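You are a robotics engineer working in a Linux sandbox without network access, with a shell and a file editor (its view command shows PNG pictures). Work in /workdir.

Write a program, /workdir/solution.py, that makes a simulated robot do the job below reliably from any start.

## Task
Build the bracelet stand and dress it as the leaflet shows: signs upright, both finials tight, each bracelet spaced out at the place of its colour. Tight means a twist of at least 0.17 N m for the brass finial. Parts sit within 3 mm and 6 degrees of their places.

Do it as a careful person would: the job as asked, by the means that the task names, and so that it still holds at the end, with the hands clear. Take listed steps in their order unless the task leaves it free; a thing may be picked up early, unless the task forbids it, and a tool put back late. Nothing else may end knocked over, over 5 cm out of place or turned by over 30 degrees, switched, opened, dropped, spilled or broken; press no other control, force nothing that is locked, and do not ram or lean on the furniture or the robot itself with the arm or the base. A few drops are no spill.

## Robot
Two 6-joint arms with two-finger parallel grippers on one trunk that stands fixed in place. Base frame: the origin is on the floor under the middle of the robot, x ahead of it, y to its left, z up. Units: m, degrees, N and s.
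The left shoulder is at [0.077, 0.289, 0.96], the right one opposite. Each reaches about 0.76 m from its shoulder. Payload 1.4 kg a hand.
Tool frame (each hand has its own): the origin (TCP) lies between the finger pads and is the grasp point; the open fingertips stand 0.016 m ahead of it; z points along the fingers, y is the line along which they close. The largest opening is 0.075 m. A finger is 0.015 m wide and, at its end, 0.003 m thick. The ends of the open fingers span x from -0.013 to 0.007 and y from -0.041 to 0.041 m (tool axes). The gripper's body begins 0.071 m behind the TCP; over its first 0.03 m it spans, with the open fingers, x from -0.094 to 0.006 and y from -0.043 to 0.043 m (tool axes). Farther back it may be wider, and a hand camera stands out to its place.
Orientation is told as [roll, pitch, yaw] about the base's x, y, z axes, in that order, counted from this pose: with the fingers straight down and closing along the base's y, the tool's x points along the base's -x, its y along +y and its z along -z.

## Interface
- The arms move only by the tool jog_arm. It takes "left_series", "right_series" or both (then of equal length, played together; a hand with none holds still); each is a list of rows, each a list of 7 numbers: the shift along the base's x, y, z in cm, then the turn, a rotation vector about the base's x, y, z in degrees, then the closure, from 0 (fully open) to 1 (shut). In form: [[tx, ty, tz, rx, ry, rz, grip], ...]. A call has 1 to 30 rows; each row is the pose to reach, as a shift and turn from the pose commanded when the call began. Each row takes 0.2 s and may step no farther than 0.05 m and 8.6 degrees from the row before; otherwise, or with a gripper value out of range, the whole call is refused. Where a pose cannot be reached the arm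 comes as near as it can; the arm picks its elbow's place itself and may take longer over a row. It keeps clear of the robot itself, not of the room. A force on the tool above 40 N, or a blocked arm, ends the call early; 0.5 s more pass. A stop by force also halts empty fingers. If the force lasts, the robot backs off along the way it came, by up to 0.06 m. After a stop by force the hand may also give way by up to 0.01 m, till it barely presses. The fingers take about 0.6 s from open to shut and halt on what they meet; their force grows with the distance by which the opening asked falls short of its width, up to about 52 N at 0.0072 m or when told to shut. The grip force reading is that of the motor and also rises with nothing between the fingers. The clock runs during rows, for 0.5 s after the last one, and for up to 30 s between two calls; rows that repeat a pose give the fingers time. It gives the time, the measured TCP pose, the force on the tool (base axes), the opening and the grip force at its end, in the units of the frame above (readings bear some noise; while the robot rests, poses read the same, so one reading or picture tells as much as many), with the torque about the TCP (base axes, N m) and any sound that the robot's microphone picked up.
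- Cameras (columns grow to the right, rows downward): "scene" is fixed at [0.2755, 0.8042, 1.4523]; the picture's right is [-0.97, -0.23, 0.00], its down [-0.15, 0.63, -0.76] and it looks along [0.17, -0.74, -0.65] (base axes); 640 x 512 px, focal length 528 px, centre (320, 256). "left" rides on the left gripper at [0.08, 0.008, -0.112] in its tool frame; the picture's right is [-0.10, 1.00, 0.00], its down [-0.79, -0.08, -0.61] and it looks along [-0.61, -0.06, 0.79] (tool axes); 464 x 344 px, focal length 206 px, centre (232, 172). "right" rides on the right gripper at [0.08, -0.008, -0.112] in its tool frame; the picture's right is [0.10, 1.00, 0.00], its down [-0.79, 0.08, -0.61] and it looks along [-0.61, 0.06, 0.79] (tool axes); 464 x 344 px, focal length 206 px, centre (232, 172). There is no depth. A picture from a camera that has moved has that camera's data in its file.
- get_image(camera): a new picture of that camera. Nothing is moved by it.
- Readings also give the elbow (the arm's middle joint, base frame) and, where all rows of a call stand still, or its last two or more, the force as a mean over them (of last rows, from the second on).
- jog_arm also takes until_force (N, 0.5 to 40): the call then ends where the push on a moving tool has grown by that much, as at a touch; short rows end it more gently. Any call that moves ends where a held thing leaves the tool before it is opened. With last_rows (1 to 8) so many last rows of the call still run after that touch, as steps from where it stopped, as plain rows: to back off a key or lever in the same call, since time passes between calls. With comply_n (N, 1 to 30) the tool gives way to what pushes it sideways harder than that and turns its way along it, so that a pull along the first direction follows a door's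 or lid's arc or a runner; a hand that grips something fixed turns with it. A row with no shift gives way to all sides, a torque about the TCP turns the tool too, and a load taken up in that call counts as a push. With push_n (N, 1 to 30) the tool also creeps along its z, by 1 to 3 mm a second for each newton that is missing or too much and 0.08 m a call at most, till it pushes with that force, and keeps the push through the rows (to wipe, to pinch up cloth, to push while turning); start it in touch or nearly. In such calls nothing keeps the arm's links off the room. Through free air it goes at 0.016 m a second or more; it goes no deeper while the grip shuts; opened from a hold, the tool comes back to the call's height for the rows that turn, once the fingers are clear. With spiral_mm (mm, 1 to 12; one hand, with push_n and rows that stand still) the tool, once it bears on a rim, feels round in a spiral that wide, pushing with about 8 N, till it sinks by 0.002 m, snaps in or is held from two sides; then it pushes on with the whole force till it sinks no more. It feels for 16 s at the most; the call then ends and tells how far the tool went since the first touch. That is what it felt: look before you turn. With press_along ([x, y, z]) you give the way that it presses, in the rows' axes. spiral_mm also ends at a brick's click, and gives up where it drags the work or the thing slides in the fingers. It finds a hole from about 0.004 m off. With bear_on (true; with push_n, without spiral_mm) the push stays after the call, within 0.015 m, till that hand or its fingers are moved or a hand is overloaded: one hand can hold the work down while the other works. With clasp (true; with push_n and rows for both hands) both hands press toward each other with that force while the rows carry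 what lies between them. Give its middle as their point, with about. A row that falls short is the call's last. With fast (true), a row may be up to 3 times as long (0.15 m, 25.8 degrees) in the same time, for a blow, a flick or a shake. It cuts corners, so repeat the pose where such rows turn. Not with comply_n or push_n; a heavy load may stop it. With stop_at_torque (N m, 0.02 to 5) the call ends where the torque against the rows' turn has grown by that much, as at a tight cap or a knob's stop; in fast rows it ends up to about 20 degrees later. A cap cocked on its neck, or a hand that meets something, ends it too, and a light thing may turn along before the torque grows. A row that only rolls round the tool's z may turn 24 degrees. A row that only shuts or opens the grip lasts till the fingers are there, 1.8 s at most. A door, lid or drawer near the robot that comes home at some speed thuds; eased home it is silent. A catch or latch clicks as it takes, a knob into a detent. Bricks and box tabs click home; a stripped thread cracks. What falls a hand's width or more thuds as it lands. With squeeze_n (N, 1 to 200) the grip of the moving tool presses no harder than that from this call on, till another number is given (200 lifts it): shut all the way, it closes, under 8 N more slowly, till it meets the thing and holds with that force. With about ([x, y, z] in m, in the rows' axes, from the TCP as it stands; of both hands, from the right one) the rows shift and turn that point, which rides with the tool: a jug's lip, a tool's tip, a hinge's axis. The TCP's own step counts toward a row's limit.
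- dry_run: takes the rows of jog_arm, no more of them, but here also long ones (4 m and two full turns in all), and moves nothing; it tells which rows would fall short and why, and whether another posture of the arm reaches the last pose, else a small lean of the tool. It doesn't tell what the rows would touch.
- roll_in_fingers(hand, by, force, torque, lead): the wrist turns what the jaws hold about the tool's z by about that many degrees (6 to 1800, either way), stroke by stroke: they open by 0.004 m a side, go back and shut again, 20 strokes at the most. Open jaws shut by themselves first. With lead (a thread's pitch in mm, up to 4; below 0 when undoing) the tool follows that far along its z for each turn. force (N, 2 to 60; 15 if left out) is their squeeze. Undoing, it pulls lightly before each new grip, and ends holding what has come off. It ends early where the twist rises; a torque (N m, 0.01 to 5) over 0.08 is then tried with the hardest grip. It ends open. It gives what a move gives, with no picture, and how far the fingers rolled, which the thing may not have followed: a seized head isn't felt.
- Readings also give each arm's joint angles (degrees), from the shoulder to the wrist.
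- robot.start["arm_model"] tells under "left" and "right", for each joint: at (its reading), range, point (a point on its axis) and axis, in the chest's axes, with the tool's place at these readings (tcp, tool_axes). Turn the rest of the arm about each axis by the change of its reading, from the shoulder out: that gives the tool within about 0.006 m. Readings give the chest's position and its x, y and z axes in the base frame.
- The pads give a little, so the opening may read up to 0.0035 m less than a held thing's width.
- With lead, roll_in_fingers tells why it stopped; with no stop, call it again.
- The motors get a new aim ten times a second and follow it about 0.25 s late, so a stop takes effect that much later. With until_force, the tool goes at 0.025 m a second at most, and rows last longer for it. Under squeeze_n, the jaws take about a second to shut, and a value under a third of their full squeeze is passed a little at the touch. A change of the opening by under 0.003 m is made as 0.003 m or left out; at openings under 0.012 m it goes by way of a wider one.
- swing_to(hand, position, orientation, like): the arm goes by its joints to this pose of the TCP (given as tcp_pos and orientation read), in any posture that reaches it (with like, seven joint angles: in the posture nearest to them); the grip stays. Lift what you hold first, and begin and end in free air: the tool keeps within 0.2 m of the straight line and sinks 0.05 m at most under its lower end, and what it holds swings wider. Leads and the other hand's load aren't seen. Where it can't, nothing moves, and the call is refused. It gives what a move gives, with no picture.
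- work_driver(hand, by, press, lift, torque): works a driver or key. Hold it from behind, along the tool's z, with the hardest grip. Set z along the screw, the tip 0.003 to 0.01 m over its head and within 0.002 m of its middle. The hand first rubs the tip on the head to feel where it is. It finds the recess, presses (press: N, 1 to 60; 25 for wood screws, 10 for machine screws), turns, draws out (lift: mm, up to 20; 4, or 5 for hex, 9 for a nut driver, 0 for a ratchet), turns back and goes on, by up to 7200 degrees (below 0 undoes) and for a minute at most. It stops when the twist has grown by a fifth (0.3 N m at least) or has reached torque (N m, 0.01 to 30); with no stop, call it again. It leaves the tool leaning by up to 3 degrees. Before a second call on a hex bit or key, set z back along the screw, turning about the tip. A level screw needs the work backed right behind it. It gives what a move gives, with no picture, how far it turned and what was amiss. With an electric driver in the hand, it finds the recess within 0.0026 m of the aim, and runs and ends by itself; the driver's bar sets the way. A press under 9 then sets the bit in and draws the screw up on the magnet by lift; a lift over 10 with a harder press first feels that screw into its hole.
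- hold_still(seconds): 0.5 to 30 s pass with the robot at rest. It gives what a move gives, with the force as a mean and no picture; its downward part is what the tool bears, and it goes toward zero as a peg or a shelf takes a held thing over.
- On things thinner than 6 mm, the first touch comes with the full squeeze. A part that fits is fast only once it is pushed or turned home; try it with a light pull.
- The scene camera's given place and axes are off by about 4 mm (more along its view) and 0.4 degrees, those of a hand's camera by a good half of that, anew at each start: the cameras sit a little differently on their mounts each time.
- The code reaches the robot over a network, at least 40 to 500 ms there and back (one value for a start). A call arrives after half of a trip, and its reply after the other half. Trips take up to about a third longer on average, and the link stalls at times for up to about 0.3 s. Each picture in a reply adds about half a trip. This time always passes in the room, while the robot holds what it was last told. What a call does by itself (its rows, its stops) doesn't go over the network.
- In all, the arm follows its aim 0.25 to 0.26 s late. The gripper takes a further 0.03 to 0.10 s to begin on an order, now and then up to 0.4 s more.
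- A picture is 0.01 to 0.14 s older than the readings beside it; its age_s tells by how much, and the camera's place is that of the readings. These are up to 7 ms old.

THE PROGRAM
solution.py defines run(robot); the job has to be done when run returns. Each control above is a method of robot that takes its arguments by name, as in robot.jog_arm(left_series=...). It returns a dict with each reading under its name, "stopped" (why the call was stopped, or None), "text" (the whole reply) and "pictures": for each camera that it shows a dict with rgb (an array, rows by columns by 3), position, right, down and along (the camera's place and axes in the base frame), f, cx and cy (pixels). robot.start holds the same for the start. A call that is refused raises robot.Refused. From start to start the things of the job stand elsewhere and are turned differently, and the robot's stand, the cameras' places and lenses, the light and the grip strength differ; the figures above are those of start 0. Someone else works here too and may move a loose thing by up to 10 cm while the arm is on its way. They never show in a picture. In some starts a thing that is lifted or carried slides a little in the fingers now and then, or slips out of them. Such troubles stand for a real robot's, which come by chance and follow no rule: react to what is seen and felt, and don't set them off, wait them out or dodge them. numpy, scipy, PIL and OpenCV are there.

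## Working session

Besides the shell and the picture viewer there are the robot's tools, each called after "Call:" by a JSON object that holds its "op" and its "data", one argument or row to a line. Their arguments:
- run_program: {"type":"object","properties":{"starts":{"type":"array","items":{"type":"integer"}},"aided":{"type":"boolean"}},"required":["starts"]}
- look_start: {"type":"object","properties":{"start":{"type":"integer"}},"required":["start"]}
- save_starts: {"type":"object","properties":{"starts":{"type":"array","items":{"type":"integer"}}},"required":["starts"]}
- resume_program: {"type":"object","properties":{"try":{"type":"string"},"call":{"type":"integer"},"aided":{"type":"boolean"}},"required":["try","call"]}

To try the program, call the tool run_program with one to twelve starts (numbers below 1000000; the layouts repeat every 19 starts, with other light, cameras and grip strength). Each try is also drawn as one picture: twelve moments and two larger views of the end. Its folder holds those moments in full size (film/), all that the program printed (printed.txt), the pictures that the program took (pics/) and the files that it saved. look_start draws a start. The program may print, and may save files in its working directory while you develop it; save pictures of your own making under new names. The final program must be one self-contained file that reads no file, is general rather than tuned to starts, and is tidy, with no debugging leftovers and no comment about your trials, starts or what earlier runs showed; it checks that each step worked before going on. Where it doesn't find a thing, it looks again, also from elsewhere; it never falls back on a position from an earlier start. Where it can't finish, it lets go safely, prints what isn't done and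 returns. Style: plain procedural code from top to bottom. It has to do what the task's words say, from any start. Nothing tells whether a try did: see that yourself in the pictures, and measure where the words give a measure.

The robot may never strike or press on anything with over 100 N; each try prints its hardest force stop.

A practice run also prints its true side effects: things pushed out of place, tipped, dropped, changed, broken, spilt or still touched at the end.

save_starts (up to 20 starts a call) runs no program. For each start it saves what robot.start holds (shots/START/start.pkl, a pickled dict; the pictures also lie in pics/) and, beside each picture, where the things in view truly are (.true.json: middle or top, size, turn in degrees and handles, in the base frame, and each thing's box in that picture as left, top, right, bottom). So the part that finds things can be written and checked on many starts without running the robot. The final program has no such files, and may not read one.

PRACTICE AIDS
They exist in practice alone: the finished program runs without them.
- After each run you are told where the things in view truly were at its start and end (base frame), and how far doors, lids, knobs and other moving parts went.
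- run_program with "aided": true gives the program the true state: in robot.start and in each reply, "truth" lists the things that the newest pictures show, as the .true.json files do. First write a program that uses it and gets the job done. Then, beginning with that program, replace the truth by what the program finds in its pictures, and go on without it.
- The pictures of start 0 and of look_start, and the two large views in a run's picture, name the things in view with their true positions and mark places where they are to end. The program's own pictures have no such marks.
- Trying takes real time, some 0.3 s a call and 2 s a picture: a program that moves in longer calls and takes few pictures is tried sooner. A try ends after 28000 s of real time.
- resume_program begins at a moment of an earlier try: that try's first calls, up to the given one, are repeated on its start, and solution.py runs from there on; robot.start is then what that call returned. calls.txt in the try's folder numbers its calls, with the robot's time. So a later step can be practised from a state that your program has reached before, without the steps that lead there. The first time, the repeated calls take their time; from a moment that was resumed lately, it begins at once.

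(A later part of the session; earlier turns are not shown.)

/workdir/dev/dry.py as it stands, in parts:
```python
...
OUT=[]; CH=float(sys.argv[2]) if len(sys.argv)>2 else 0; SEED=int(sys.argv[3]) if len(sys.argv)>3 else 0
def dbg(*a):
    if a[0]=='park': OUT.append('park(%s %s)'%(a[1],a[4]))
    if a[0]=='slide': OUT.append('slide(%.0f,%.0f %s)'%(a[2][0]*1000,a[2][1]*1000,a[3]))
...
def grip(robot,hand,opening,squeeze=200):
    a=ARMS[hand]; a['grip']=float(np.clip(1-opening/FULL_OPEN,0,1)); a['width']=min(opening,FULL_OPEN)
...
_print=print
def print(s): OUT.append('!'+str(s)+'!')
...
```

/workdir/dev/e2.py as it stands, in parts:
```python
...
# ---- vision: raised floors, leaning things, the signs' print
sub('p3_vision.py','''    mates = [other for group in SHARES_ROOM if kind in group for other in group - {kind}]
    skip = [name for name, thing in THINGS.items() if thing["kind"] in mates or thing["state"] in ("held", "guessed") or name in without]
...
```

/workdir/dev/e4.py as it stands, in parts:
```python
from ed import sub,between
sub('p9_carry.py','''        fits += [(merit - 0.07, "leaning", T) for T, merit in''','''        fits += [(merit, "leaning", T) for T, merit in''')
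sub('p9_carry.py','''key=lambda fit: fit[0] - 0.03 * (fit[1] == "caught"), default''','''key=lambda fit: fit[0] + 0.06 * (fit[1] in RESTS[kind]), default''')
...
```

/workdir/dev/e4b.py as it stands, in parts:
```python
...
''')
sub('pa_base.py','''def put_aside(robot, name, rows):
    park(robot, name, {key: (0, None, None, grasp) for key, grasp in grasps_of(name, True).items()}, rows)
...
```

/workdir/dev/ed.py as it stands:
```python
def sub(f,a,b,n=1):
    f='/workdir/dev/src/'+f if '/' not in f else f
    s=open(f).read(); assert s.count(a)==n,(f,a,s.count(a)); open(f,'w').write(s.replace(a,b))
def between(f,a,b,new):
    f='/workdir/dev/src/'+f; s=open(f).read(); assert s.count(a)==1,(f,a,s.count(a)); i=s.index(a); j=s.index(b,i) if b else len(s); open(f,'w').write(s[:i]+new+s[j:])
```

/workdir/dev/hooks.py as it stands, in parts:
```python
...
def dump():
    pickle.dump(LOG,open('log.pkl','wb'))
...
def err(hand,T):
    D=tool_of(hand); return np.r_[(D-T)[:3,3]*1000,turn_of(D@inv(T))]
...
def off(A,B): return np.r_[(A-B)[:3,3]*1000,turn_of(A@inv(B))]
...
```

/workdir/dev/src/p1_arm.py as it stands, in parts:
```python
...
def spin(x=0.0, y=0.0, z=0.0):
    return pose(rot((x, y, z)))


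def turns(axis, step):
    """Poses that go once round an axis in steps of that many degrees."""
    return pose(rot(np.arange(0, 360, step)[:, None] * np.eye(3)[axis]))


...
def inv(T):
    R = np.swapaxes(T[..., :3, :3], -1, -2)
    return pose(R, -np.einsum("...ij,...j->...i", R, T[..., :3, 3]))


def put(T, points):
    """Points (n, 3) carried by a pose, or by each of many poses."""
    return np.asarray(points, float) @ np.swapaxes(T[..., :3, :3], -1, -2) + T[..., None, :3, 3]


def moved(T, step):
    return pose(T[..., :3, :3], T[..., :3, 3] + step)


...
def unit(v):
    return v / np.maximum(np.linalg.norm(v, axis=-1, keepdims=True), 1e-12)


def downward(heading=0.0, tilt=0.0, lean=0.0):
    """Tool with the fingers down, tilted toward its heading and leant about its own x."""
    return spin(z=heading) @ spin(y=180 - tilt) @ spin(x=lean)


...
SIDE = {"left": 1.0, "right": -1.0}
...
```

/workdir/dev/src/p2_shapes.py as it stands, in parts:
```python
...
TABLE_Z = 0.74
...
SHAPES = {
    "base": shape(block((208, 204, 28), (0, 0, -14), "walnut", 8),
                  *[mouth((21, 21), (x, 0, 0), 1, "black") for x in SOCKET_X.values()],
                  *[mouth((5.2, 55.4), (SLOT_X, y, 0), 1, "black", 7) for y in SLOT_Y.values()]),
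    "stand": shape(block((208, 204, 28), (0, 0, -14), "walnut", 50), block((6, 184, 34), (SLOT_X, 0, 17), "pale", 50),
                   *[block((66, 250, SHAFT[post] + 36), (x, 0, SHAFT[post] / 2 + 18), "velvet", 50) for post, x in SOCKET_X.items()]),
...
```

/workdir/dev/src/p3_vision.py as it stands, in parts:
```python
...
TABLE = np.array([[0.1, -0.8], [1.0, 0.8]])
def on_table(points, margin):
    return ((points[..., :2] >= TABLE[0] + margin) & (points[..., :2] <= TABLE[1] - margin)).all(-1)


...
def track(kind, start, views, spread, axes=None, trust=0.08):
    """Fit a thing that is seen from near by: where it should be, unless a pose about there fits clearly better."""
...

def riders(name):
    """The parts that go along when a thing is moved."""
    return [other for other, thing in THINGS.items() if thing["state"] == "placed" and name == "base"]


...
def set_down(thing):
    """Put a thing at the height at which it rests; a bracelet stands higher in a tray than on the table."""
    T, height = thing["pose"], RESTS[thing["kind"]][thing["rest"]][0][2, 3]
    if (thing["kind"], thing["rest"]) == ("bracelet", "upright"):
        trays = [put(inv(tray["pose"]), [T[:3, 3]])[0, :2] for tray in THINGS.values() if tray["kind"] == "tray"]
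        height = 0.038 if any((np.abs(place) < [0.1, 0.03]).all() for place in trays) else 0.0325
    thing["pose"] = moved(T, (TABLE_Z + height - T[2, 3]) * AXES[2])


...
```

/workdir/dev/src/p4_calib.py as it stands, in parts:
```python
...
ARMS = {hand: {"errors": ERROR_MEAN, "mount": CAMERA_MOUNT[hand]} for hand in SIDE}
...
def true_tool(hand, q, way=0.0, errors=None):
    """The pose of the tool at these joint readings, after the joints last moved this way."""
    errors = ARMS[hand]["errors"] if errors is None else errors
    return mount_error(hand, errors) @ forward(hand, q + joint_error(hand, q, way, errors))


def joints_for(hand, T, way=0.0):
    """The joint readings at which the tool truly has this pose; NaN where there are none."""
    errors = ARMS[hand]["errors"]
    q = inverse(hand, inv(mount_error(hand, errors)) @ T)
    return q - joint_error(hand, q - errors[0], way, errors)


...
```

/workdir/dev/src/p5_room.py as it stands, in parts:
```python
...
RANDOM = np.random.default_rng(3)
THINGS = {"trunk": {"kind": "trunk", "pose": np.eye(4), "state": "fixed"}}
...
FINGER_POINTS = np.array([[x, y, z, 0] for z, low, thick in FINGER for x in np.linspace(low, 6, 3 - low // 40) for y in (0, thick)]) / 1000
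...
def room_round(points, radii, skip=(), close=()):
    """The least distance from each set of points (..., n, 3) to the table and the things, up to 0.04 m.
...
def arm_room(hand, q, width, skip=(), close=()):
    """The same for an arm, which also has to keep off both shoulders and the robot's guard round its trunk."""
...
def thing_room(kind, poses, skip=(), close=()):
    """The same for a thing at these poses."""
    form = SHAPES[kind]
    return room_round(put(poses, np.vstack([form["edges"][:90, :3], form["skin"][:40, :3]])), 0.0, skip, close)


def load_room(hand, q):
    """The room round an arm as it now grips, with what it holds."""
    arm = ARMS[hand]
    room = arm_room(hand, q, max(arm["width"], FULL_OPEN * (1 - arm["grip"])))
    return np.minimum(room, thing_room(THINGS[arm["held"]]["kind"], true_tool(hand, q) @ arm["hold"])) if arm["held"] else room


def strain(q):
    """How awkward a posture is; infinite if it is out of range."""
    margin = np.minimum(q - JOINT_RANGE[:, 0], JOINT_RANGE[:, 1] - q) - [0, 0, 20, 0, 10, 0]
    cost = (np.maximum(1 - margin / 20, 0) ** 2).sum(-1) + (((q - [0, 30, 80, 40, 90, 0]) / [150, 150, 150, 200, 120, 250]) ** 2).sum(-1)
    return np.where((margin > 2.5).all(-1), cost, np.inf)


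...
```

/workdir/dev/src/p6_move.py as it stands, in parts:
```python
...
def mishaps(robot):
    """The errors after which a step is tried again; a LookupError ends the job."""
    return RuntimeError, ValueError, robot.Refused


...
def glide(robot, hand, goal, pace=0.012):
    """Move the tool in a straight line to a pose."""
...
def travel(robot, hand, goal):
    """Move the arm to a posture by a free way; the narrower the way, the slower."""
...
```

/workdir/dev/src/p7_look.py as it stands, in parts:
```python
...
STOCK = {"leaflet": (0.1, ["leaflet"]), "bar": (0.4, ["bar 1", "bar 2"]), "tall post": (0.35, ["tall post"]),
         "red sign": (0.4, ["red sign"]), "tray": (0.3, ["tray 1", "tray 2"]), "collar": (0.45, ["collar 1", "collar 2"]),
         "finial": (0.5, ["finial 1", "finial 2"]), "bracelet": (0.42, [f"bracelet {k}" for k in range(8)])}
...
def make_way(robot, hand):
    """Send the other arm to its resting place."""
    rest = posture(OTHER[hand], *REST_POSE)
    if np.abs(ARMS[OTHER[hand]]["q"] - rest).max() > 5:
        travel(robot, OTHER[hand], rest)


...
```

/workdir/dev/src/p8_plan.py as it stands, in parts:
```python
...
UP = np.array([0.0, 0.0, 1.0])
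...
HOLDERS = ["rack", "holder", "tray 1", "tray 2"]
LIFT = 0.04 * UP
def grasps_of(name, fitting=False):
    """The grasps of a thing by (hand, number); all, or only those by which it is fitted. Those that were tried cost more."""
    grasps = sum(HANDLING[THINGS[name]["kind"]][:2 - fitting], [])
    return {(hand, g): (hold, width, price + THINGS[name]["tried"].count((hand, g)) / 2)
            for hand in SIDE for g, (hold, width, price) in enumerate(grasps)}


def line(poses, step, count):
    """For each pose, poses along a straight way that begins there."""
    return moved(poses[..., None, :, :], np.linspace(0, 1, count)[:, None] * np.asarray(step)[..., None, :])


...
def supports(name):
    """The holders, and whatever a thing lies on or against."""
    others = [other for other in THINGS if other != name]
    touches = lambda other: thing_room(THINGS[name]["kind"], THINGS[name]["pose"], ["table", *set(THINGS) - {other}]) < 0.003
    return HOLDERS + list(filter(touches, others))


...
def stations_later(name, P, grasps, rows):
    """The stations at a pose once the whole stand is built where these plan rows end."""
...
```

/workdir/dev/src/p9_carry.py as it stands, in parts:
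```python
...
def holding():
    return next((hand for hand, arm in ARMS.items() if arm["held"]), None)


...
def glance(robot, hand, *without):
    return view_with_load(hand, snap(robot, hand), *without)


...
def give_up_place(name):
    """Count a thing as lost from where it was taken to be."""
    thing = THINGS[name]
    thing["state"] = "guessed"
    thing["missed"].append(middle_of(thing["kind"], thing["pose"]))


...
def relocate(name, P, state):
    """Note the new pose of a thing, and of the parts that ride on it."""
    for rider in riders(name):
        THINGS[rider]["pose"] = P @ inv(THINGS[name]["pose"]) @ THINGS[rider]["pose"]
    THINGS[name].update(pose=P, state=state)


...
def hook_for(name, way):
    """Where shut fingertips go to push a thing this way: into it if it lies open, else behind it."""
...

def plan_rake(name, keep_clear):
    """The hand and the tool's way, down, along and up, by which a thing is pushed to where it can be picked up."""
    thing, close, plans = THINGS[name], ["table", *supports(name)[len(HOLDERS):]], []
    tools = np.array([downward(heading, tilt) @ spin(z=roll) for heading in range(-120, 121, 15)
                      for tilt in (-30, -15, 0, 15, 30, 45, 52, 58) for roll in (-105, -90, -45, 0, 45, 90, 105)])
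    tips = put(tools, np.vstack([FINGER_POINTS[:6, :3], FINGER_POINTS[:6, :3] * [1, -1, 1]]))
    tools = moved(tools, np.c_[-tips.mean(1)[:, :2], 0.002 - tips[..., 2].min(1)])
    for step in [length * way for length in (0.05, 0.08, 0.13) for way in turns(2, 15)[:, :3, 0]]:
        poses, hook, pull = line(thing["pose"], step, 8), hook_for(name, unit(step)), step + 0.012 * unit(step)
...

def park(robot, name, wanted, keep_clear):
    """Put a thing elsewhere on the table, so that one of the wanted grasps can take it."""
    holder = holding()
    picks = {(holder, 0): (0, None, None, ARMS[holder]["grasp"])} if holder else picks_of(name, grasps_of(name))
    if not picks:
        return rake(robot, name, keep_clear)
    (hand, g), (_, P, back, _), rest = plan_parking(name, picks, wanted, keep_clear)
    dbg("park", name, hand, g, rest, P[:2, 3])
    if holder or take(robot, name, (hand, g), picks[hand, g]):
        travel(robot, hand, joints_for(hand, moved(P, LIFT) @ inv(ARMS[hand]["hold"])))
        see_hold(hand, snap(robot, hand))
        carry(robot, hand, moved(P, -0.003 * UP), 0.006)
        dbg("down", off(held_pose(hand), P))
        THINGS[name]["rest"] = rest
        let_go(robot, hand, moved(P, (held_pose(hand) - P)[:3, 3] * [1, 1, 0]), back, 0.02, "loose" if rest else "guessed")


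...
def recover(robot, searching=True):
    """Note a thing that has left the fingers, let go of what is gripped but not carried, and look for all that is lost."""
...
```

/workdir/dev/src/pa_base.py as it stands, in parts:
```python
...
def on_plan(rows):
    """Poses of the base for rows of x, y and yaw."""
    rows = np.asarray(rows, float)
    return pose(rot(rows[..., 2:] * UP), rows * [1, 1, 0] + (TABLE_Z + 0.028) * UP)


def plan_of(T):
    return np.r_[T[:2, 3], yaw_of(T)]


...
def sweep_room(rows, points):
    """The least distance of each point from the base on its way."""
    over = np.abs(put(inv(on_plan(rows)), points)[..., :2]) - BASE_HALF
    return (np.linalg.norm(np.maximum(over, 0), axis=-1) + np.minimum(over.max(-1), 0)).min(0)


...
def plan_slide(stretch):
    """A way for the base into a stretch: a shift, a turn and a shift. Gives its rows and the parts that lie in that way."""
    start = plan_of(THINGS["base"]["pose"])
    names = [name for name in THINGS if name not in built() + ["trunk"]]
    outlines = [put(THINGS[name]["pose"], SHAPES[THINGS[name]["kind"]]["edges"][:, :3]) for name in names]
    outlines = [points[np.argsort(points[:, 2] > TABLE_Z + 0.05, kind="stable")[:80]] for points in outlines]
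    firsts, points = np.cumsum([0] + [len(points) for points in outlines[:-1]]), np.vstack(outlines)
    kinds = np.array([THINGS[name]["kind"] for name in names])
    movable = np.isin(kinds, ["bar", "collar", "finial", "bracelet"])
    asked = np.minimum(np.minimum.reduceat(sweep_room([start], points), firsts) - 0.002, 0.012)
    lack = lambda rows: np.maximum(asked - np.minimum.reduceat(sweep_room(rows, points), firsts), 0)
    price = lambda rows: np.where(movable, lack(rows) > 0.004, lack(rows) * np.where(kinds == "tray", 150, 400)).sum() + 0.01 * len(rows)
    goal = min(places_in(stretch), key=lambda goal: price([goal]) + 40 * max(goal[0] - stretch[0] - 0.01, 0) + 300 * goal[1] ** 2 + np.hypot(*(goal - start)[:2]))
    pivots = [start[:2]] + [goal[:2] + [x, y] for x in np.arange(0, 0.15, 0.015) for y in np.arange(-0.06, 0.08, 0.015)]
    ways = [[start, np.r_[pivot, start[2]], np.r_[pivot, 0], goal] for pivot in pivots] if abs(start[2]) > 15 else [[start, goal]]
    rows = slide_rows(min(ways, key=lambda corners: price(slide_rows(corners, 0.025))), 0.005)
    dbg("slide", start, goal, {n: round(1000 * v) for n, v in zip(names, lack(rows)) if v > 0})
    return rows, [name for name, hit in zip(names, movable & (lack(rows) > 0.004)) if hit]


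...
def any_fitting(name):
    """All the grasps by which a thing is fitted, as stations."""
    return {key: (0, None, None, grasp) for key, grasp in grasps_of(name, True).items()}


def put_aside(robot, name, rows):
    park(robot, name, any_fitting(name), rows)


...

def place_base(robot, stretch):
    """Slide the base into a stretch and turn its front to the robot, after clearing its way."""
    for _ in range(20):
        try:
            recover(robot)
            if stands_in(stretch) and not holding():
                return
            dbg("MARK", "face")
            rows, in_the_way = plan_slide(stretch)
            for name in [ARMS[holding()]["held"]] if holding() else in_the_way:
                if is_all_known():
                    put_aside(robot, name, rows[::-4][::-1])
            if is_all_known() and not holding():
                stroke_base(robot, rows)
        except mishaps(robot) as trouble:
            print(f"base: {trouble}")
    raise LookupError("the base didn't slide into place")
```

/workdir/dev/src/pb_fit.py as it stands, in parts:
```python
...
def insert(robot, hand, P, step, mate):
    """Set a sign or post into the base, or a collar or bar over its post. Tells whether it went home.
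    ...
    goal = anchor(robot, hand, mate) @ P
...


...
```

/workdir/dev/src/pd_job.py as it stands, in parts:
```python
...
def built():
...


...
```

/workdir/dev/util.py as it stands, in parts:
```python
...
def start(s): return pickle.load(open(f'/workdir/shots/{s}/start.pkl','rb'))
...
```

```bash
cd /workdir/dev; export OMP_NUM_THREADS=1 OPENBLAS_NUM_THREADS=1; cat t5.py; rm -f /tmp/o.png; python t5.py 6; cat dry.py | head -80
```

```text
from lib import *
W=pickle.load(open('worlds.pkl','rb'))
for s in map(int,sys.argv[1:]):
    st=W[s][2]; THINGS.clear(); THINGS.update(st['things']); TABLE[:]=st['table']; [ARMS[h].update(st['arms'][h]) for h in SIDE]
    for t in THINGS.values(): t.update(tried=[],missed=[])
    rows,way=plan_slide(NEAR); print(s,LAST,rows[[0,-1]])
    im=np.full((600,1100,3),255,np.uint8); px=lambda p:np.int32(np.c_[550-800*p[:,1],700-800*p[:,0]])
    for n,t in THINGS.items():
        if n in('trunk',): continue
        for u in px(put(t['pose'],SHAPES[t['kind']]['edges'][:,:3])): cv2.circle(im,tuple(u),1,(0,0,0),-1)
        cv2.putText(im,n,tuple(px(t['pose'][None,:3,3])[0]),0,.35,(255,0,0))
    for r in list(rows[::8])+[rows[-1]]: cv2.polylines(im,[px(put(on_plan(r),np.array([[1,1,0],[1,-1,0],[-1,-1,0],[-1,1,0]])*.103))],True,(0,160,0))
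    cv2.line(im,(0,int(700-800*TABLE[0,0])),(1100,int(700-800*TABLE[0,0])),(0,0,255))
save(im,'/tmp/o.png')
6 ['slide', array([  0.5587,   0.0981, -92.644 ]), array([0.37, 0.05, 0.  ]), {'bar 2': 23, 'rack': 1, 'tray 1': 2, 'tray 2': 39, 'purple bracelet': 112}] [[  0.5587   0.0981 -92.644 ]
 [  0.37     0.05     0.    ]]
"""kinematic dry run: dry.py layouts [drop chance] [seed]"""
exec(open('/workdir/dev/lib.py').read())
import traceback
np.set_printoptions(precision=2,suppress=True,linewidth=200)
class R:
    class Refused(Exception): pass
OUT=[]; CH=float(sys.argv[2]) if len(sys.argv)>2 else 0; SEED=int(sys.argv[3]) if len(sys.argv)>3 else 0
def dbg(*a):
    if a[0]=='park': OUT.append('park(%s %s)'%(a[1],a[4]))
    if a[0]=='slide': OUT.append('slide(%.0f,%.0f %s)'%(a[2][0]*1000,a[2][1]*1000,a[3]))
def follow(robot,hand,postures,extra=0): ARMS[hand]['q']=postures[-1]
def relax(*a): pass
def grip(robot,hand,opening,squeeze=200):
    a=ARMS[hand]; a['grip']=float(np.clip(1-opening/FULL_OPEN,0,1)); a['width']=min(opening,FULL_OPEN)
def snap(*a): return None
def see_hold(*a): pass
def take(robot,name,key,station,out=LIFT):
    hand,(_,P,back,(G,width,_))=key[0],station; arm=ARMS[hand]; THINGS[name]['tried'].append(key)
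    make_way(robot,hand); grip(robot,hand,width+.02); travel(robot,hand,joints_for(hand,moved(P@G,back))); glide(robot,hand,P@G)
    arm.update(held=name,hold=inv(G),grasp=station[3],grip=1.,width=width); THINGS[name]['state']='held'; glide(robot,hand,moved(P@G,out)); return True
def try_fit(robot,hand,P,step):
    name=ARMS[hand]['held']
    if name not in DROPPED and rng.random()<CH:
        DROPPED.add(name); a,b=THINGS[name]['pose'][:3,3],P[:3,3]; ARMS[hand]['width']=0; AT[name]=a+(b-a)*rng.uniform(.1,1); raise RuntimeError('drop')
    if step['family']!='bracelet' and not best_ways(hand,entry_for(step),P@shift(z=step['depth']),step['post']): OUT.append('NOWAY '+step['part']); return False
    carry(robot,hand,P); return True
def tighten(robot,step,mate):
    P=THINGS['base']['pose']@step['place']; hand,yaws=max([(h,stroke_of(h,P,step['by'],mate)) for h in SIDE],key=lambda s:len(s[1]))
    if len(yaws)<8: raise RuntimeError('no room to turn it')
    OUT.append('turn%d'%(5*len(yaws))); make_way(robot,hand); grip(robot,hand,.04); travel(robot,hand,joints_for(hand,about_stud(P,.045,yaws[:1])[0]@TURNING_GRASP[0]))
def is_in_place(robot,step): OUT.append('+'+step['part'].split()[0][:4]); return True
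def stroke_base(robot,rows):
    (hand,g),count=best_stroke(rows); G,width,_=BASE_GRASPS[g]; THINGS['base']['tried'].append((hand,g)); make_way(robot,hand); grip(robot,hand,width+.016)
    travel(robot,hand,joints_for(hand,moved(THINGS['base']['pose']@G,LIFT))); relocate('base',on_plan(rows[count-1]),'loose'); ARMS[hand]['q']=joints_for(hand,moved(THINGS['base']['pose']@G,LIFT))
def rake(robot,name,keep):
    hand,tools,P=plan_rake(name,keep); OUT.append('rake(%s)'%name); make_way(robot,hand); grip(robot,hand,0); travel(robot,hand,joints_for(hand,tools[0])); ARMS[hand]['q']=joints_for(hand,tools[-1]); THINGS[name]['pose']=P
def find_again(robot,name):
    t=THINGS[name]; k=t['kind']
    if name in AT:
        c=AT.pop(name)
        for j in range(999):
            rest=rng.choice([r for r in RESTS[k] if not(r in('standing','on edge') or r=='upright' and k in list(SHAFT)+list(SLOT_Y)+['bracelet'])]); p=c+rng.normal(size=3)*(.03+j*.001); p[2]=floor_at(p[None])[0]
            T=spin(z=rng.uniform(0,360))@RESTS[k][rest][0]; T=moved(T,p-middle_of(k,T)*[1,1,0])
            if thing_room(k,T,['table',name])>-.0002 and on_table(p,.02): break
        OUT.append('[%s at %d,%d,%d %s]'%(name,*p*1000,rest))
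    else:
        T=t['pose']; rest,T0=min([(r,v[0]@a) for r,v in RESTS[k].items() for a in HANDLING[k][2]],key=lambda e:-(e[1][2,:3]@T[2,:3]))
        up=put(pose(T[:3,:3]),[T0[2,:3]])[0]; ax=np.cross(up,UP); T=turned(T,unit(ax)*np.degrees(np.arcsin(np.linalg.norm(ax))),middle_of(k,T)); T=moved(T,(TABLE_Z+T0[2,3]-T[2,3])*UP); OUT.append('->'+rest)
    t['rest']=rest; relocate(name,T,'loose')
_print=print
def print(s): OUT.append('!'+str(s)+'!')
for s in eval(sys.argv[1]):
    world(s); rng=np.random.default_rng(100*SEED+s); DROPPED,AT=set(),{}; OUT[:]=[]; t0=time.process_time(); todo=leaflet_steps()
    for h in SIDE: ARMS[h].update(way=0.,held=None)
    try: assemble(R,todo); stand_clear(R,todo)
    except Exception: OUT.append(traceback.format_exc(limit=-3))
    o=[x for i,x in enumerate(OUT) if not(i and x==OUT[i-1] and x[0]=='!')]
    _print(s,'FAIL' if todo else 'ok','%.0fs'%(time.process_time()-t0),' '.join(o).replace(' bracelet','').replace("'",''),flush=True)
```

View /tmp/o.png

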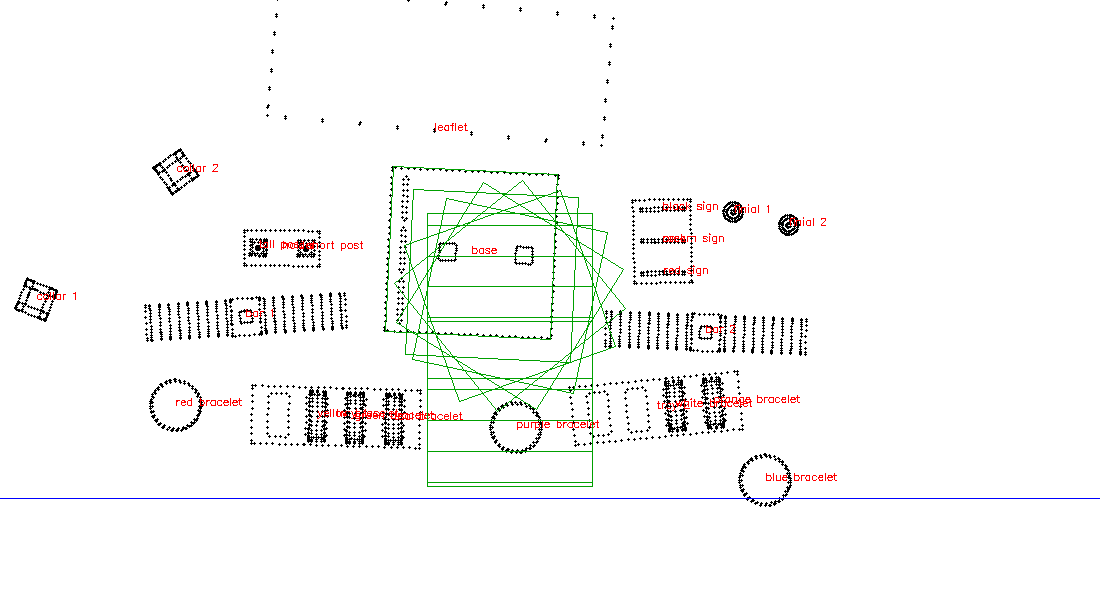

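```bash
cd /workdir/dev; export OMP_NUM_THREADS=1 OPENBLAS_NUM_THREADS=1; cp -r src /tmp/src_bak11; cat ed.py; cat > /tmp/e.py <<'EOF'
import sys; sys.path.insert(0,'/workdir/dev')
from ed import *
sub('p3_vision.py','''def riders(name):
    """The parts that go along when a thing is moved."""
    return [other for other, thing in THINGS.items() if thing["state"] == "placed" and name == "base"]
''','''def carrier_of(thing):
    """The base for a part that is fitted, the tray for a bracelet that stands in one, else None."""
    if thing["state"] == "placed":
        return "base"
    trays = [name for name in STOCK["tray"][1] if name in THINGS and thing["kind"] == "bracelet" and thing["rest"] == "upright"]
    return next((name for name in trays if (np.abs(inv(THINGS[name]["pose"]) @ thing["pose"])[:2, 3] < [0.1, 0.03]).all()), None)


def riders(name):
    """The parts that go along when a thing is moved."""
    return [other for other, thing in THINGS.items() if carrier_of(thing) == name]
''')
sub('p3_vision.py','''        trays = [put(inv(tray["pose"]), [T[:3, 3]])[0, :2] for tray in THINGS.values() if tray["kind"] == "tray"]
        height = 0.038 if any((np.abs(place) < [0.1, 0.03]).all() for place in trays) else 0.0325
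''','''        height = 0.038 if carrier_of(thing) else 0.0325
''')
between('p9_carry.py','def plan_rake(','def park(','''def plan_push(name, step):
    """For each hand that can push a thing by a step: the cost, the hand and the tool's way down, along and up."""
    tools = np.array([downward(heading, tilt) @ spin(z=roll) for heading in range(-120, 121, 15)
                      for tilt in (-30, -15, 0, 15, 30, 45, 52, 58) for roll in (-105, -90, -45, 0, 45, 90, 105)])
    tips = put(tools, np.vstack([FINGER_POINTS[:6, :3], FINGER_POINTS[:6, :3] * [1, -1, 1]]))
    tools = moved(tools, np.c_[-tips.mean(1)[:, :2], 0.002 - tips[..., 2].min(1)])
    pull, close, plans = step + 0.012 * unit(step), ["table", *supports(name)[len(HOLDERS):]], []
    ways = moved(tools[:, None], hook_for(name, unit(step)) + np.array([LIFT, LIFT / 2, 0 * step, pull / 2, pull, pull + LIFT]))
    for hand in SIDE:
        q = joints_for(hand, ways)
        costs = strain(q).max(1)
        for k in np.argsort(costs)[:min(60, np.isfinite(costs).sum())]:
            room = min(arm_room(hand, q[k], 0.0, [name, *riders(name)], close).min(), arm_room(hand, q[k, :3], 0.0, [name, "table"]).min() + 0.04 * (not riders(name)))
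            if room > 0.004 and arm_room(hand, q[k, 2], 0.0) > -0.004:
                plans.append((costs[k] + 60 * max(0.015 - room, 0), hand, ways[k]))
                break
    return plans


def push(robot, name, hand, tools, step):
    """Push a thing along the tool's way. Tells whether it was there to be pushed; either way it has to be looked for."""
    thing = THINGS[name]
    dbg("push", name, hand, thing["pose"][:2, 3], step, tools[0][:3, 2])
    make_way(robot, hand)
    grip(robot, hand, 0.0)
    travel(robot, hand, joints_for(hand, tools[0]))
    seen, merit = track(thing["kind"], thing["pose"], [glance(robot, hand, name)], [2.5, 2.5, 0.7, 0.3, 0.3, 3])
    dbg("seen", off(seen, thing["pose"]), merit)
    thing["state"] = "guessed"
    if merit > 0.18:
        for T, lower in zip(tools[[1, 2, 4, 5]], (0, 0.004, 0.005, 0)):
            glide(robot, hand, moved(T, (seen - thing["pose"])[:3, 3] * [1, 1, 0] - lower * UP), 0.006)
            dbg("pushing", err(hand, T))
        relocate(name, moved(thing["pose"], step), "guessed")
    return merit > 0.18


def is_clear_way(name, step):
    """Whether a thing can slide by a step without running into another or off the table."""
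    points = put(line(THINGS[name]["pose"], step, 8), SHAPES[THINGS[name]["kind"]]["edges"][:60, :3])
    room = room_round(points, 0.0, [name, "table", *riders(name)])
    return room.min() >= min(room[0] - 0.002, 0.006) and on_table(points[-1], 0.015).all()


def plan_rake(name, keep_clear):
    """The hand, the tool's way and the step by which a thing is pushed to where it can be picked up."""
    thing, plans = THINGS[name], []
    outline = put(thing["pose"], SHAPES[thing["kind"]]["edges"][:60, :3])
    for step in [length * way for length in (0.05, 0.08, 0.13) for way in turns(2, 15)[:, :3, 0]]:
        floor = hook_for(name, unit(step))[2]
        if is_clear_way(name, step) and floor < outline[:, 2].max() - 0.003:
            aside = sweep_room(keep_clear, outline + step).min() > 0.01
            picks = stations_later(name, moved(thing["pose"], step), grasps_of(name), keep_clear) if aside else {}
            if picks or thing["rest"] == "leaning" or floor > TABLE_Z:
                later = min([pick[0] for pick in picks.values()], default=5) + RANDOM.random()
                plans += [(cost + later, hand, tools, step) for cost, hand, tools in plan_push(name, step)]
    if not plans:
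        give_up_place(name)
        raise RuntimeError("the " + name + " is out of reach")
    return min(plans, key=lambda plan: plan[0])[1:]


def rake(robot, name, keep_clear):
    """Push a thing that no grasp can take to a better place."""
    if push(robot, name, *plan_rake(name, keep_clear)):
        THINGS[name]["rest"] = None


''')
sub('pa_base.py','''    return rows, [name for name, hit in zip(names, movable & (lack(rows) > 0.004)) if hit]
''','''    trays = [name for name, hit in zip(names, (kinds == "tray") & (lack(rows) > 0.009)) if hit and not THINGS[name]["tried"]]
    return rows, [name for name, hit in zip(names, movable & (lack(rows) > 0.004)) if hit] + trays
''')
between('pa_base.py','def put_aside(','def place_base(','''def shove_tray(robot, name, rows):
    """Push a tray just out of the base's way, once and by less than a thing may be out of place, and see where it then is."""
    tray = THINGS[name]
    outline = put(tray["pose"], SHAPES["tray"]["edges"][:, :3])
    steps = [length * way for length in (0.015, 0.025, 0.035) for way in (tray["pose"] @ turns(2, 90))[:, :3, 0]]
    gain = lambda step: min(sweep_room(rows, outline + step).min(), 0.007) - sweep_room(rows, outline).min()
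    plans = [(-gain(step), *plan[1:], step) for step in steps if gain(step) > 0.003 and is_clear_way(name, step)
             for plan in sorted(plan_push(name, step), key=lambda plan: plan[0])]
    tray["tried"].append(None)
    try:
        if plans:
            push(robot, name, *min(plans, key=lambda plan: plan[0])[1:])
            if views := close_views(robot, name, tray["pose"], 2):
                dbg("tray", off(track("tray", tray["pose"], views, [5, 5, 0.3, 0.1, 0.1, 4], trust=0.02)[0], tray["pose"]))
                relocate(name, track("tray", tray["pose"], views, [5, 5, 0.3, 0.1, 0.1, 4], trust=0.02)[0], "loose")
    finally:
        tray["state"] = "loose"


def put_aside(robot, name, rows):
    if THINGS[name]["kind"] == "tray":
        shove_tray(robot, name, rows)
    else:
        park(robot, name, any_fitting(name), rows)


def is_too_near(name, rows):
    """Whether a part stands where bracelets pass onto the lower bar, or no hand could get at it beside the built stand."""
    P = THINGS[name]["pose"]
    points = put(inv(on_plan(rows[0])) @ P, SHAPES[THINGS[name]["kind"]]["edges"][:, :3])
    blocks = (np.abs(points - [-0.03, 0, 0.072]) < [0.042, 0.175, 0.046]).all(1).any()
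    return blocks or sweep_room(rows, P[None, :3, 3]) < 0.15 and not stations_later(name, P, grasps_of(name), rows)


def clear_round(robot):
    """Move away the parts that would be too near once the bars are on."""
    rows = [plan_of(THINGS["base"]["pose"])]
    for name in [name for name, thing in THINGS.items() if thing["kind"] in ("bracelet", "finial", "bar") and name not in built()]:
        for _ in range(4):
            try:
                recover(robot)
                if not holding() and not is_too_near(name, rows):
                    break
                put_aside(robot, ARMS[holding()]["held"] if holding() else name, rows)
            except mishaps(robot) as trouble:
                print(f"{name}: {trouble}")


''')
EOF
python /tmp/e.py
python - <<'EOF'
s=open('/workdir/dev/dry.py').read()
a=s.index('def rake(');b=s.index('def find_again')
s=s[:a]+'''def push(robot,name,hand,tools,step):
    OUT.append('push(%s %s)'%(name,np.round(step[:2]*1000))); make_way(robot,hand); grip(robot,hand,0); travel(robot,hand,joints_for(hand,tools[0])); ARMS[hand]['q']=joints_for(hand,tools[-1]); relocate(name,moved(THINGS[name]['pose'],step),'loose'); return False
def close_views(*a): return []
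'''+s[b:]
s=s.replace("    OUT.append('turn%d'%(5*len(yaws)));","    step['resisted']=2; OUT.append('turn%d'%(5*len(yaws)));")
open('/workdir/dev/dry.py','w').write(s)
EOF
(python dry.py "[6,0,4,7,10]" > /tmp/d1.txt 2>&1 &) ; python dry.py "[11,15,16,18,8]" > /tmp/d2.txt 2>&1; sleep 20; cat /tmp/d1.txt /tmp/d2.txt
```

```text
def sub(f,a,b,n=1):
    f='/workdir/dev/src/'+f if '/' not in f else f
    s=open(f).read(); assert s.count(a)==n,(f,a,s.count(a)); open(f,'w').write(s.replace(a,b))
def between(f,a,b,new):
    f='/workdir/dev/src/'+f; s=open(f).read(); assert s.count(a)==1,(f,a,s.count(a)); i=s.index(a); j=s.index(b,i) if b else len(s); open(f,'w').write(s[:i]+new+s[j:])
6 ok 49s slide(500,50 {bar 2: 9, tray 2: 8}) park(bar 2 upright) slide(500,10 {rack: 0, tray 2: 8}) +blac +red +crea slide(370,50 {tray 1: 2, tray 2: 52, purple: 113}) park(purple upright) push(tray 2 [  1. -15.]) +tall +shor +coll park(collar 2 upright) +coll park(teal lying) +bar +bar turn160 +fini turn135 +fini +yell +teal +purp +oran +whit +red +blue +gree
0 ok 42s +blac +red +crea slide(404,0 {collar 1: 59}) park(collar 1 upright) +tall +shor +coll +coll +bar +bar turn155 +fini turn105 +fini +yell park(teal lying) +teal +purp +oran +whit +red park(blue lying) +blue +gree
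11 ok 53s slide(486,30 {bar 2: 4, purple: 2}) slide(486,30 {bar 2: 3, purple: 1}) +blac +red +crea slide(370,30 {purple: 51}) park(purple lying) +tall +shor +coll +coll +bar +bar turn160 +fini turn140 +fini +yell +teal +purp park(orange None) ->upright +oran +whit +red +blue +gree
15 ok 42s slide(370,30 {teal: 2}) +blac +red +crea +tall +shor +coll +coll +bar +bar turn160 +fini turn135 +fini +yell park(teal lying) +teal +purp +oran +whit +red +blue +gree
16 ok 44s slide(465,10 {}) +blac +red +crea slide(370,10 {purple: 52}) park(purple lying) +tall +shor +coll +coll +bar park(bar 2 upright) +bar turn155 +fini turn130 +fini park(yellow upright) +yell +teal +purp park(orange lying) +oran +whit +red +blue +gree
18 ok 41s slide(465,30 {}) +blac +red +crea slide(370,30 {}) +tall +shor +coll +coll +bar +bar turn155 +fini turn125 +fini +yell +teal +purp +oran +whit +red +blue +gree
8 ok 56s slide(370,20 {bar 1: 3, purple: 96}) park(purple lying) slide(370,20 {bar 1: 11, teal: 0}) park(bar 1 upright) +blac +red +crea +tall +shor +coll +coll +bar +bar turn160 +fini turn135 +fini +yell +teal +purp +oran +whit +red +blue park(green lying) +gree
```

```bash
cd /workdir/dev; export OMP_NUM_THREADS=1 OPENBLAS_NUM_THREADS=1; cat > /tmp/e.py <<'EOF'
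import sys; sys.path.insert(0,'/workdir/dev')
from ed import *
sub('pa_base.py','''    ways = [[start, np.r_[pivot, start[2]], np.r_[pivot, 0], goal] for pivot in pivots] if abs(start[2]) > 15 else [[start, goal]]
''','''    ways = [[start, np.r_[pivot, start[2]], np.r_[pivot, 0], goal] for pivot in pivots]
    ways = ways if abs(start[2]) > 15 else [[start, goal], [start, np.r_[start[0], goal[1:]], goal]]
''')
EOF
python /tmp/e.py; cat /tmp/d1.txt | tail -3
cat > t6.py <<'EOF'
src=open('dry.py').read()
src=src.replace("for s in eval(sys.argv[1]):","""_sh=shove_tray
def shove_tray(robot,name,rows):
    tray=THINGS[name]; outline = put(tray["pose"], SHAPES["tray"]["edges"][:, :3])
    for step in [length * way for length in (0.015, 0.025, 0.035) for way in (tray["pose"] @ turns(2, 90))[:, :3, 0]]:
        _print(step*1000, round(1000*sweep_room(rows, outline + step).min()), is_clear_way(name,step), [(round(p[0],2),p[1]) for p in plan_push(name,step)])
    for n,t in THINGS.items(): _print(n,t['pose'][:3,3], 1000*thing_room('tray',tray['pose'],['table',*set(THINGS)-{n}]))
    raise SystemExit
for s in eval(sys.argv[1]):""")
exec(src)
EOF
python t6.py "[6]"
```

```text
6 ok 49s slide(500,50 {bar 2: 9, tray 2: 8}) park(bar 2 upright) slide(500,10 {rack: 0, tray 2: 8}) +blac +red +crea slide(370,50 {tray 1: 2, tray 2: 52, purple: 113}) park(purple upright) push(tray 2 [  1. -15.]) +tall +shor +coll park(collar 2 upright) +coll park(teal lying) +bar +bar turn160 +fini turn135 +fini +yell +teal +purp +oran +whit +red +blue +gree
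0 ok 42s +blac +red +crea slide(404,0 {collar 1: 59}) park(collar 1 upright) +tall +shor +coll +coll +bar +bar turn155 +fini turn105 +fini +yell park(teal lying) +teal +purp +oran +whit +red park(blue lying) +blue +gree
[-1.43 14.93  0.01] -42 False [(np.float64(0.69), 'right')]
[-14.93  -1.43  -0.01] -26 True [(np.float64(0.82), 'left'), (np.float64(0.36), 'right')]
[  1.43 -14.93  -0.01] -12 True [(np.float64(0.66), 'left'), (np.float64(0.64), 'right')]
[14.93  1.43  0.01] -28 False [(np.float64(0.71), 'left'), (np.float64(0.64), 'right')]
[-2.38 24.89  0.02] -52 False [(np.float64(0.69), 'right')]
[-24.89  -2.38  -0.02] -25 True [(np.float64(0.79), 'left'), (np.float64(0.3), 'right')]
[  2.38 -24.89  -0.02] -2 False [(np.float64(0.67), 'left'), (np.float64(0.64), 'right')]
[24.89  2.38  0.02] -29 False [(np.float64(0.71), 'left'), (np.float64(0.64), 'right')]
[-3.33 34.84  0.03] -62 False [(np.float64(0.69), 'right')]
[-34.84  -3.33  -0.03] -24 True [(np.float64(0.89), 'left'), (np.float64(0.3), 'right')]
[  3.33 -34.84  -0.03] 1 False [(np.float64(0.67), 'left'), (np.float64(0.64), 'right')]
[34.84  3.33  0.03] -31 False [(np.float64(0.71), 'left'), (np.float64(0.65), 'right')]
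trunk [0. 0. 0.] 40.0
base [0.5  0.01 0.77] 4.486076758070637
leaflet [0.71 0.14 0.74] 40.0
bar 1 [0.48 0.38 0.76] 40.0
bar 2 [ 0.43 -0.3   0.76] 40.0
tall post [0.57 0.36 0.75] 40.0
short post [0.56 0.3  0.75] 40.0
holder [0.56 0.33 0.76] 40.0
red sign [ 0.41 -0.05  0.77] 20.496527357040883
cream sign [0.41 0.07 0.77] 40.0
black sign [0.41 0.01 0.77] 23.036518548002146
rack [ 0.57 -0.14  0.75] 40.0
tray 1 [0.35 0.27 0.75] 40.0
tray 2 [ 0.36 -0.13  0.75] -1.5265566588595902e-13
collar 1 [0.5  0.64 0.74] 40.0
collar 2 [0.66 0.47 0.74] 40.0
finial 1 [ 0.61 -0.23  0.75] 40.0
finial 2 [ 0.59 -0.3   0.75] 40.0
red bracelet [0.37 0.47 0.75] 40.0
purple bracelet [ 0.56 -0.35  0.77] 40.0
blue bracelet [ 0.27 -0.27  0.75] 38.28044696666064
yellow bracelet [0.35 0.29 0.78] 40.0
teal bracelet [0.35 0.2  0.78] 40.0
orange bracelet [ 0.37 -0.2   0.78] 3.30577503140992
green bracelet [0.35 0.24 0.78] 40.0
white bracelet [ 0.37 -0.16  0.78] 2.715733092326055
```

```bash
cd /workdir/dev; export OMP_NUM_THREADS=1 OPENBLAS_NUM_THREADS=1; cat > /tmp/e.py <<'EOF'
import sys; sys.path.insert(0,'/workdir/dev')
from ed import *
sub('p9_carry.py','''    points = put(line(THINGS[name]["pose"], step, 8), SHAPES[THINGS[name]["kind"]]["edges"][:60, :3])
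    room = room_round(points, 0.0, [name, "table", *riders(name)])
    return room.min() >= min(room[0] - 0.002, 0.006) and''','''    points = put(line(THINGS[name]["pose"], step, 8), SHAPES[THINGS[name]["kind"]]["edges"][:300, :3])
    room = room_round(points, 0.0, [name, "table", *riders(name)])
    return room.min() >= min(room[0] - 0.003, 0.006) and''')
sub('p9_carry.py','''            room = min(arm_room(hand, q[k], 0.0, [name, *riders(name)], close).min(), arm_room(hand, q[k, :3], 0.0, [name, "table"]).min() + 0.04 * (not riders(name)))
''','''            room = min(arm_room(hand, q[k, :3], 0.0, [name], close).min(), arm_room(hand, q[k, 3:], 0.0, along, close).min())
''')
sub('p9_carry.py','''    pull, close, plans = step + 0.012 * unit(step), ["table", *supports(name)[len(HOLDERS):]], []
''','''    pull, along, plans = step + 0.012 * unit(step), [name, *riders(name)], []
    close = ["table", *set(supports(name)[len(HOLDERS):]) - set(along)]
''')
EOF
python /tmp/e.py; python dry.py "[6]"; cat /tmp/d1.txt | tail -3
```

```text
6 ok 68s slide(500,50 {bar 2: 9, tray 2: 8}) park(bar 2 upright) slide(500,10 {rack: 0, tray 2: 8}) +blac +red +crea slide(370,50 {tray 1: 2, tray 2: 29, purple: 112}) park(purple upright) push(tray 2 [  3. -35.]) +tall +shor +coll park(collar 2 upright) +coll park(teal upright) +bar +bar turn160 +fini turn135 +fini +yell +teal +purp +oran +whit +red +blue +gree
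6 ok 49s slide(500,50 {bar 2: 9, tray 2: 8}) park(bar 2 upright) slide(500,10 {rack: 0, tray 2: 8}) +blac +red +crea slide(370,50 {tray 1: 2, tray 2: 52, purple: 113}) park(purple upright) push(tray 2 [  1. -15.]) +tall +shor +coll park(collar 2 upright) +coll park(teal lying) +bar +bar turn160 +fini turn135 +fini +yell +teal +purp +oran +whit +red +blue +gree
0 ok 42s +blac +red +crea slide(404,0 {collar 1: 59}) park(collar 1 upright) +tall +shor +coll +coll +bar +bar turn155 +fini turn105 +fini +yell park(teal lying) +teal +purp +oran +whit +red park(blue lying) +blue +gree
4 ok 262s slide(370,50 {purple: 3, teal: 65}) park(teal lying) +blac +red +crea +tall +shor +coll +coll +bar +bar turn165 +fini turn140 +fini +yell park(teal upright) +teal park(purple lying) +purp !orange: no free way for the left arm! +oran +whit +red +blue +gree
```

```bash
cd /workdir/dev; export OMP_NUM_THREADS=1 OPENBLAS_NUM_THREADS=1; cat > t6.py <<'EOF'
src=open('dry.py').read()
src=src.replace("for s in eval(sys.argv[1]):","""_tr=travel
def travel(robot,hand,goal):
    t=time.process_time(); q=ARMS[hand]['q'].copy()
    try: _tr(robot,hand,goal)
    finally:
        if time.process_time()-t>3: _print('slow travel',round(time.process_time()-t),hand,q,goal,ARMS[hand]['held'],load_room(hand,q)*1000,load_room(hand,goal)*1000,true_tool(hand,q)[:3,3],true_tool(hand,goal)[:3,3],OUT[-2:]); pickle.dump((THINGS,ARMS,TABLE,hand,q,goal),open('/tmp/slow.pkl','wb'))
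_pp=plan_parking
def plan_parking(*a):
    t=time.process_time(); r=_pp(*a); _print('parking',a[0],round(time.process_time()-t)); return r
for s in eval(sys.argv[1]):""")
exec(src)
EOF
python t6.py "[4]"; cat /tmp/d1.txt | tail -2
```

```text
parking teal bracelet 4
slow travel 3 left [-20.34  11.39 129.81  44.94 112.31  66.77] [ 52.36  44.22  72.21  46.7   74.94 -34.67] yellow bracelet 25.604295828346974 16.880976100547898 [0.26 0.4  0.83] [ 0.34 -0.1   0.85] ['turn140', '+fini']
parking purple bracelet 2
slow travel 23 left [62.11 70.82 37.69 36.82 96.73 14.92] [-14.34  39.93 115.09  56.55  38.11  70.02] orange bracelet 23.377347200048 16.902366024890096 [ 0.36 -0.25  0.8 ] [0.34 0.21 0.85] ['park(purple bracelet upright)', '+purp']
slow travel 22 left [62.11 70.82 37.69 36.82 96.73 14.92] [-14.34  39.93 115.09  56.55  38.11  70.02] orange bracelet 23.377347200048 16.902366024890096 [ 0.36 -0.25  0.8 ] [0.34 0.21 0.85] ['+purp', '!orange bracelet: no free way for the left arm!']
slow travel 22 left [62.11 70.82 37.69 36.82 96.73 14.92] [-14.34  39.93 115.09  56.55  38.11  70.02] orange bracelet 23.377347200048 16.902366024890096 [ 0.36 -0.25  0.8 ] [0.34 0.21 0.85] ['!orange bracelet: no free way for the left arm!', '!orange bracelet: no free way for the left arm!']
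slow travel 24 left [62.11 70.82 37.69 36.82 96.73 14.92] [-14.34  39.93 115.09  56.55  38.11  70.02] orange bracelet 23.377347200048 16.902366024890096 [ 0.36 -0.25  0.8 ] [0.34 0.21 0.85] ['!orange bracelet: no free way for the left arm!', '!orange bracelet: no free way for the left arm!']
slow travel 23 left [62.11 70.82 37.69 36.82 96.73 14.92] [-14.34  39.93 115.09  56.55  38.11  70.02] orange bracelet 23.377347200048 16.902366024890096 [ 0.36 -0.25  0.8 ] [0.34 0.21 0.85] ['!orange bracelet: no free way for the left arm!', '!orange bracelet: no free way for the left arm!']
slow travel 22 left [62.11 70.82 37.69 36.82 96.73 14.92] [-14.34  39.93 115.09  56.55  38.11  70.02] orange bracelet 23.377347200048 16.902366024890096 [ 0.36 -0.25  0.8 ] [0.34 0.21 0.85] ['!orange bracelet: no free way for the left arm!', '!orange bracelet: no free way for the left arm!']
slow travel 22 left [62.11 70.82 37.69 36.82 96.73 14.92] [-14.34  39.93 115.09  56.55  38.11  70.02] orange bracelet 23.377347200048 16.902366024890096 [ 0.36 -0.25  0.8 ] [0.34 0.21 0.85] ['!orange bracelet: no free way for the left arm!', '!orange bracelet: no free way for the left arm!']
slow travel 23 left [62.11 70.82 37.69 36.82 96.73 14.92] [-14.34  39.93 115.09  56.55  38.11  70.02] orange bracelet 23.377347200048 16.902366024890096 [ 0.36 -0.25  0.8 ] [0.34 0.21 0.85] ['!orange bracelet: no free way for the left arm!', '!orange bracelet: no free way for the left arm!']
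slow travel 25 left [62.11 70.82 37.69 36.82 96.73 14.92] [-14.34  39.93 115.09  56.55  38.11  70.02] orange bracelet 23.377347200048 16.902366024890096 [ 0.36 -0.25  0.8 ] [0.34 0.21 0.85] ['!orange bracelet: no free way for the left arm!', '!orange bracelet: no free way for the left arm!']
slow travel 24 left [62.11 70.82 37.69 36.82 96.73 14.92] [-14.34  39.93 115.09  56.55  38.11  70.02] orange bracelet 23.377347200048 16.902366024890096 [ 0.36 -0.25  0.8 ] [0.34 0.21 0.85] ['!orange bracelet: no free way for the left arm!', '!orange bracelet: no free way for the left arm!']
slow travel 25 left [62.11 70.82 37.69 36.82 96.73 14.92] [-14.34  39.93 115.09  56.55  38.11  70.02] orange bracelet 23.377347200048 16.902366024890096 [ 0.36 -0.25  0.8 ] [0.34 0.21 0.85] ['!orange bracelet: no free way for the left arm!', '!orange bracelet: no free way for the left arm!']
slow travel 25 left [62.11 70.82 37.69 36.82 96.73 14.92] [-14.34  39.93 115.09  56.55  38.11  70.02] orange bracelet 23.377347200048 16.902366024890096 [ 0.36 -0.25  0.8 ] [0.34 0.21 0.85] ['!orange bracelet: no free way for the left arm!', '!orange bracelet: no free way for the left arm!']
slow travel 26 left [62.11 70.82 37.69 36.82 96.73 14.92] [-14.34  39.93 115.09  56.55  38.11  70.02] orange bracelet 23.377347200048 16.902366024890096 [ 0.36 -0.25  0.8 ] [0.34 0.21 0.85] ['!orange bracelet: no free way for the left arm!', '!orange bracelet: no free way for the left arm!']
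slow travel 25 left [62.11 70.82 37.69 36.82 96.73 14.92] [-14.34  39.93 115.09  56.55  38.11  70.02] orange bracelet 23.377347200048 16.902366024890096 [ 0.36 -0.25  0.8 ] [0.34 0.21 0.85] ['!orange bracelet: no free way for the left arm!', '!orange bracelet: no free way for the left arm!']
slow travel 25 left [62.11 70.82 37.69 36.82 96.73 14.92] [-14.34  39.93 115.09  56.55  38.11  70.02] orange bracelet 23.377347200048 16.902366024890096 [ 0.36 -0.25  0.8 ] [0.34 0.21 0.85] ['!orange bracelet: no free way for the left arm!', '!orange bracelet: no free way for the left arm!']
slow travel 24 left [62.11 70.82 37.69 36.82 96.73 14.92] [-14.34  39.93 115.09  56.55  38.11  70.02] orange bracelet 23.377347200048 16.902366024890096 [ 0.36 -0.25  0.8 ] [0.34 0.21 0.85] ['!orange bracelet: no free way for the left arm!', '!orange bracelet: no free way for the left arm!']
parking orange bracelet 4
4 FAIL 420s slide(370,50 {purple: 3, teal: 65}) park(teal lying) +blac +red +crea +tall +shor +coll +coll +bar +bar turn165 +fini turn140 +fini +yell +teal park(purple upright) +purp !orange: no free way for the left arm! park(orange lying)
7 ok 76s +blac +red +crea slide(370,-10 {purple: 26, teal: 45}) park(purple lying) park(teal lying) +tall +shor +coll +coll +bar +bar turn155 +fini turn130 +fini +yell park(teal upright) +teal park(purple upright) +purp +oran +whit +red +blue +gree
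10 ok 51s +blac +red +crea slide(370,-20 {collar 1: 3, teal: 38}) park(teal lying) +tall +shor +coll +coll +bar park(bar 2 upright) +bar turn155 +fini turn125 +fini park(yellow upright) +yell +teal +purp +oran park(white lying) +whit +red +blue +gree
```

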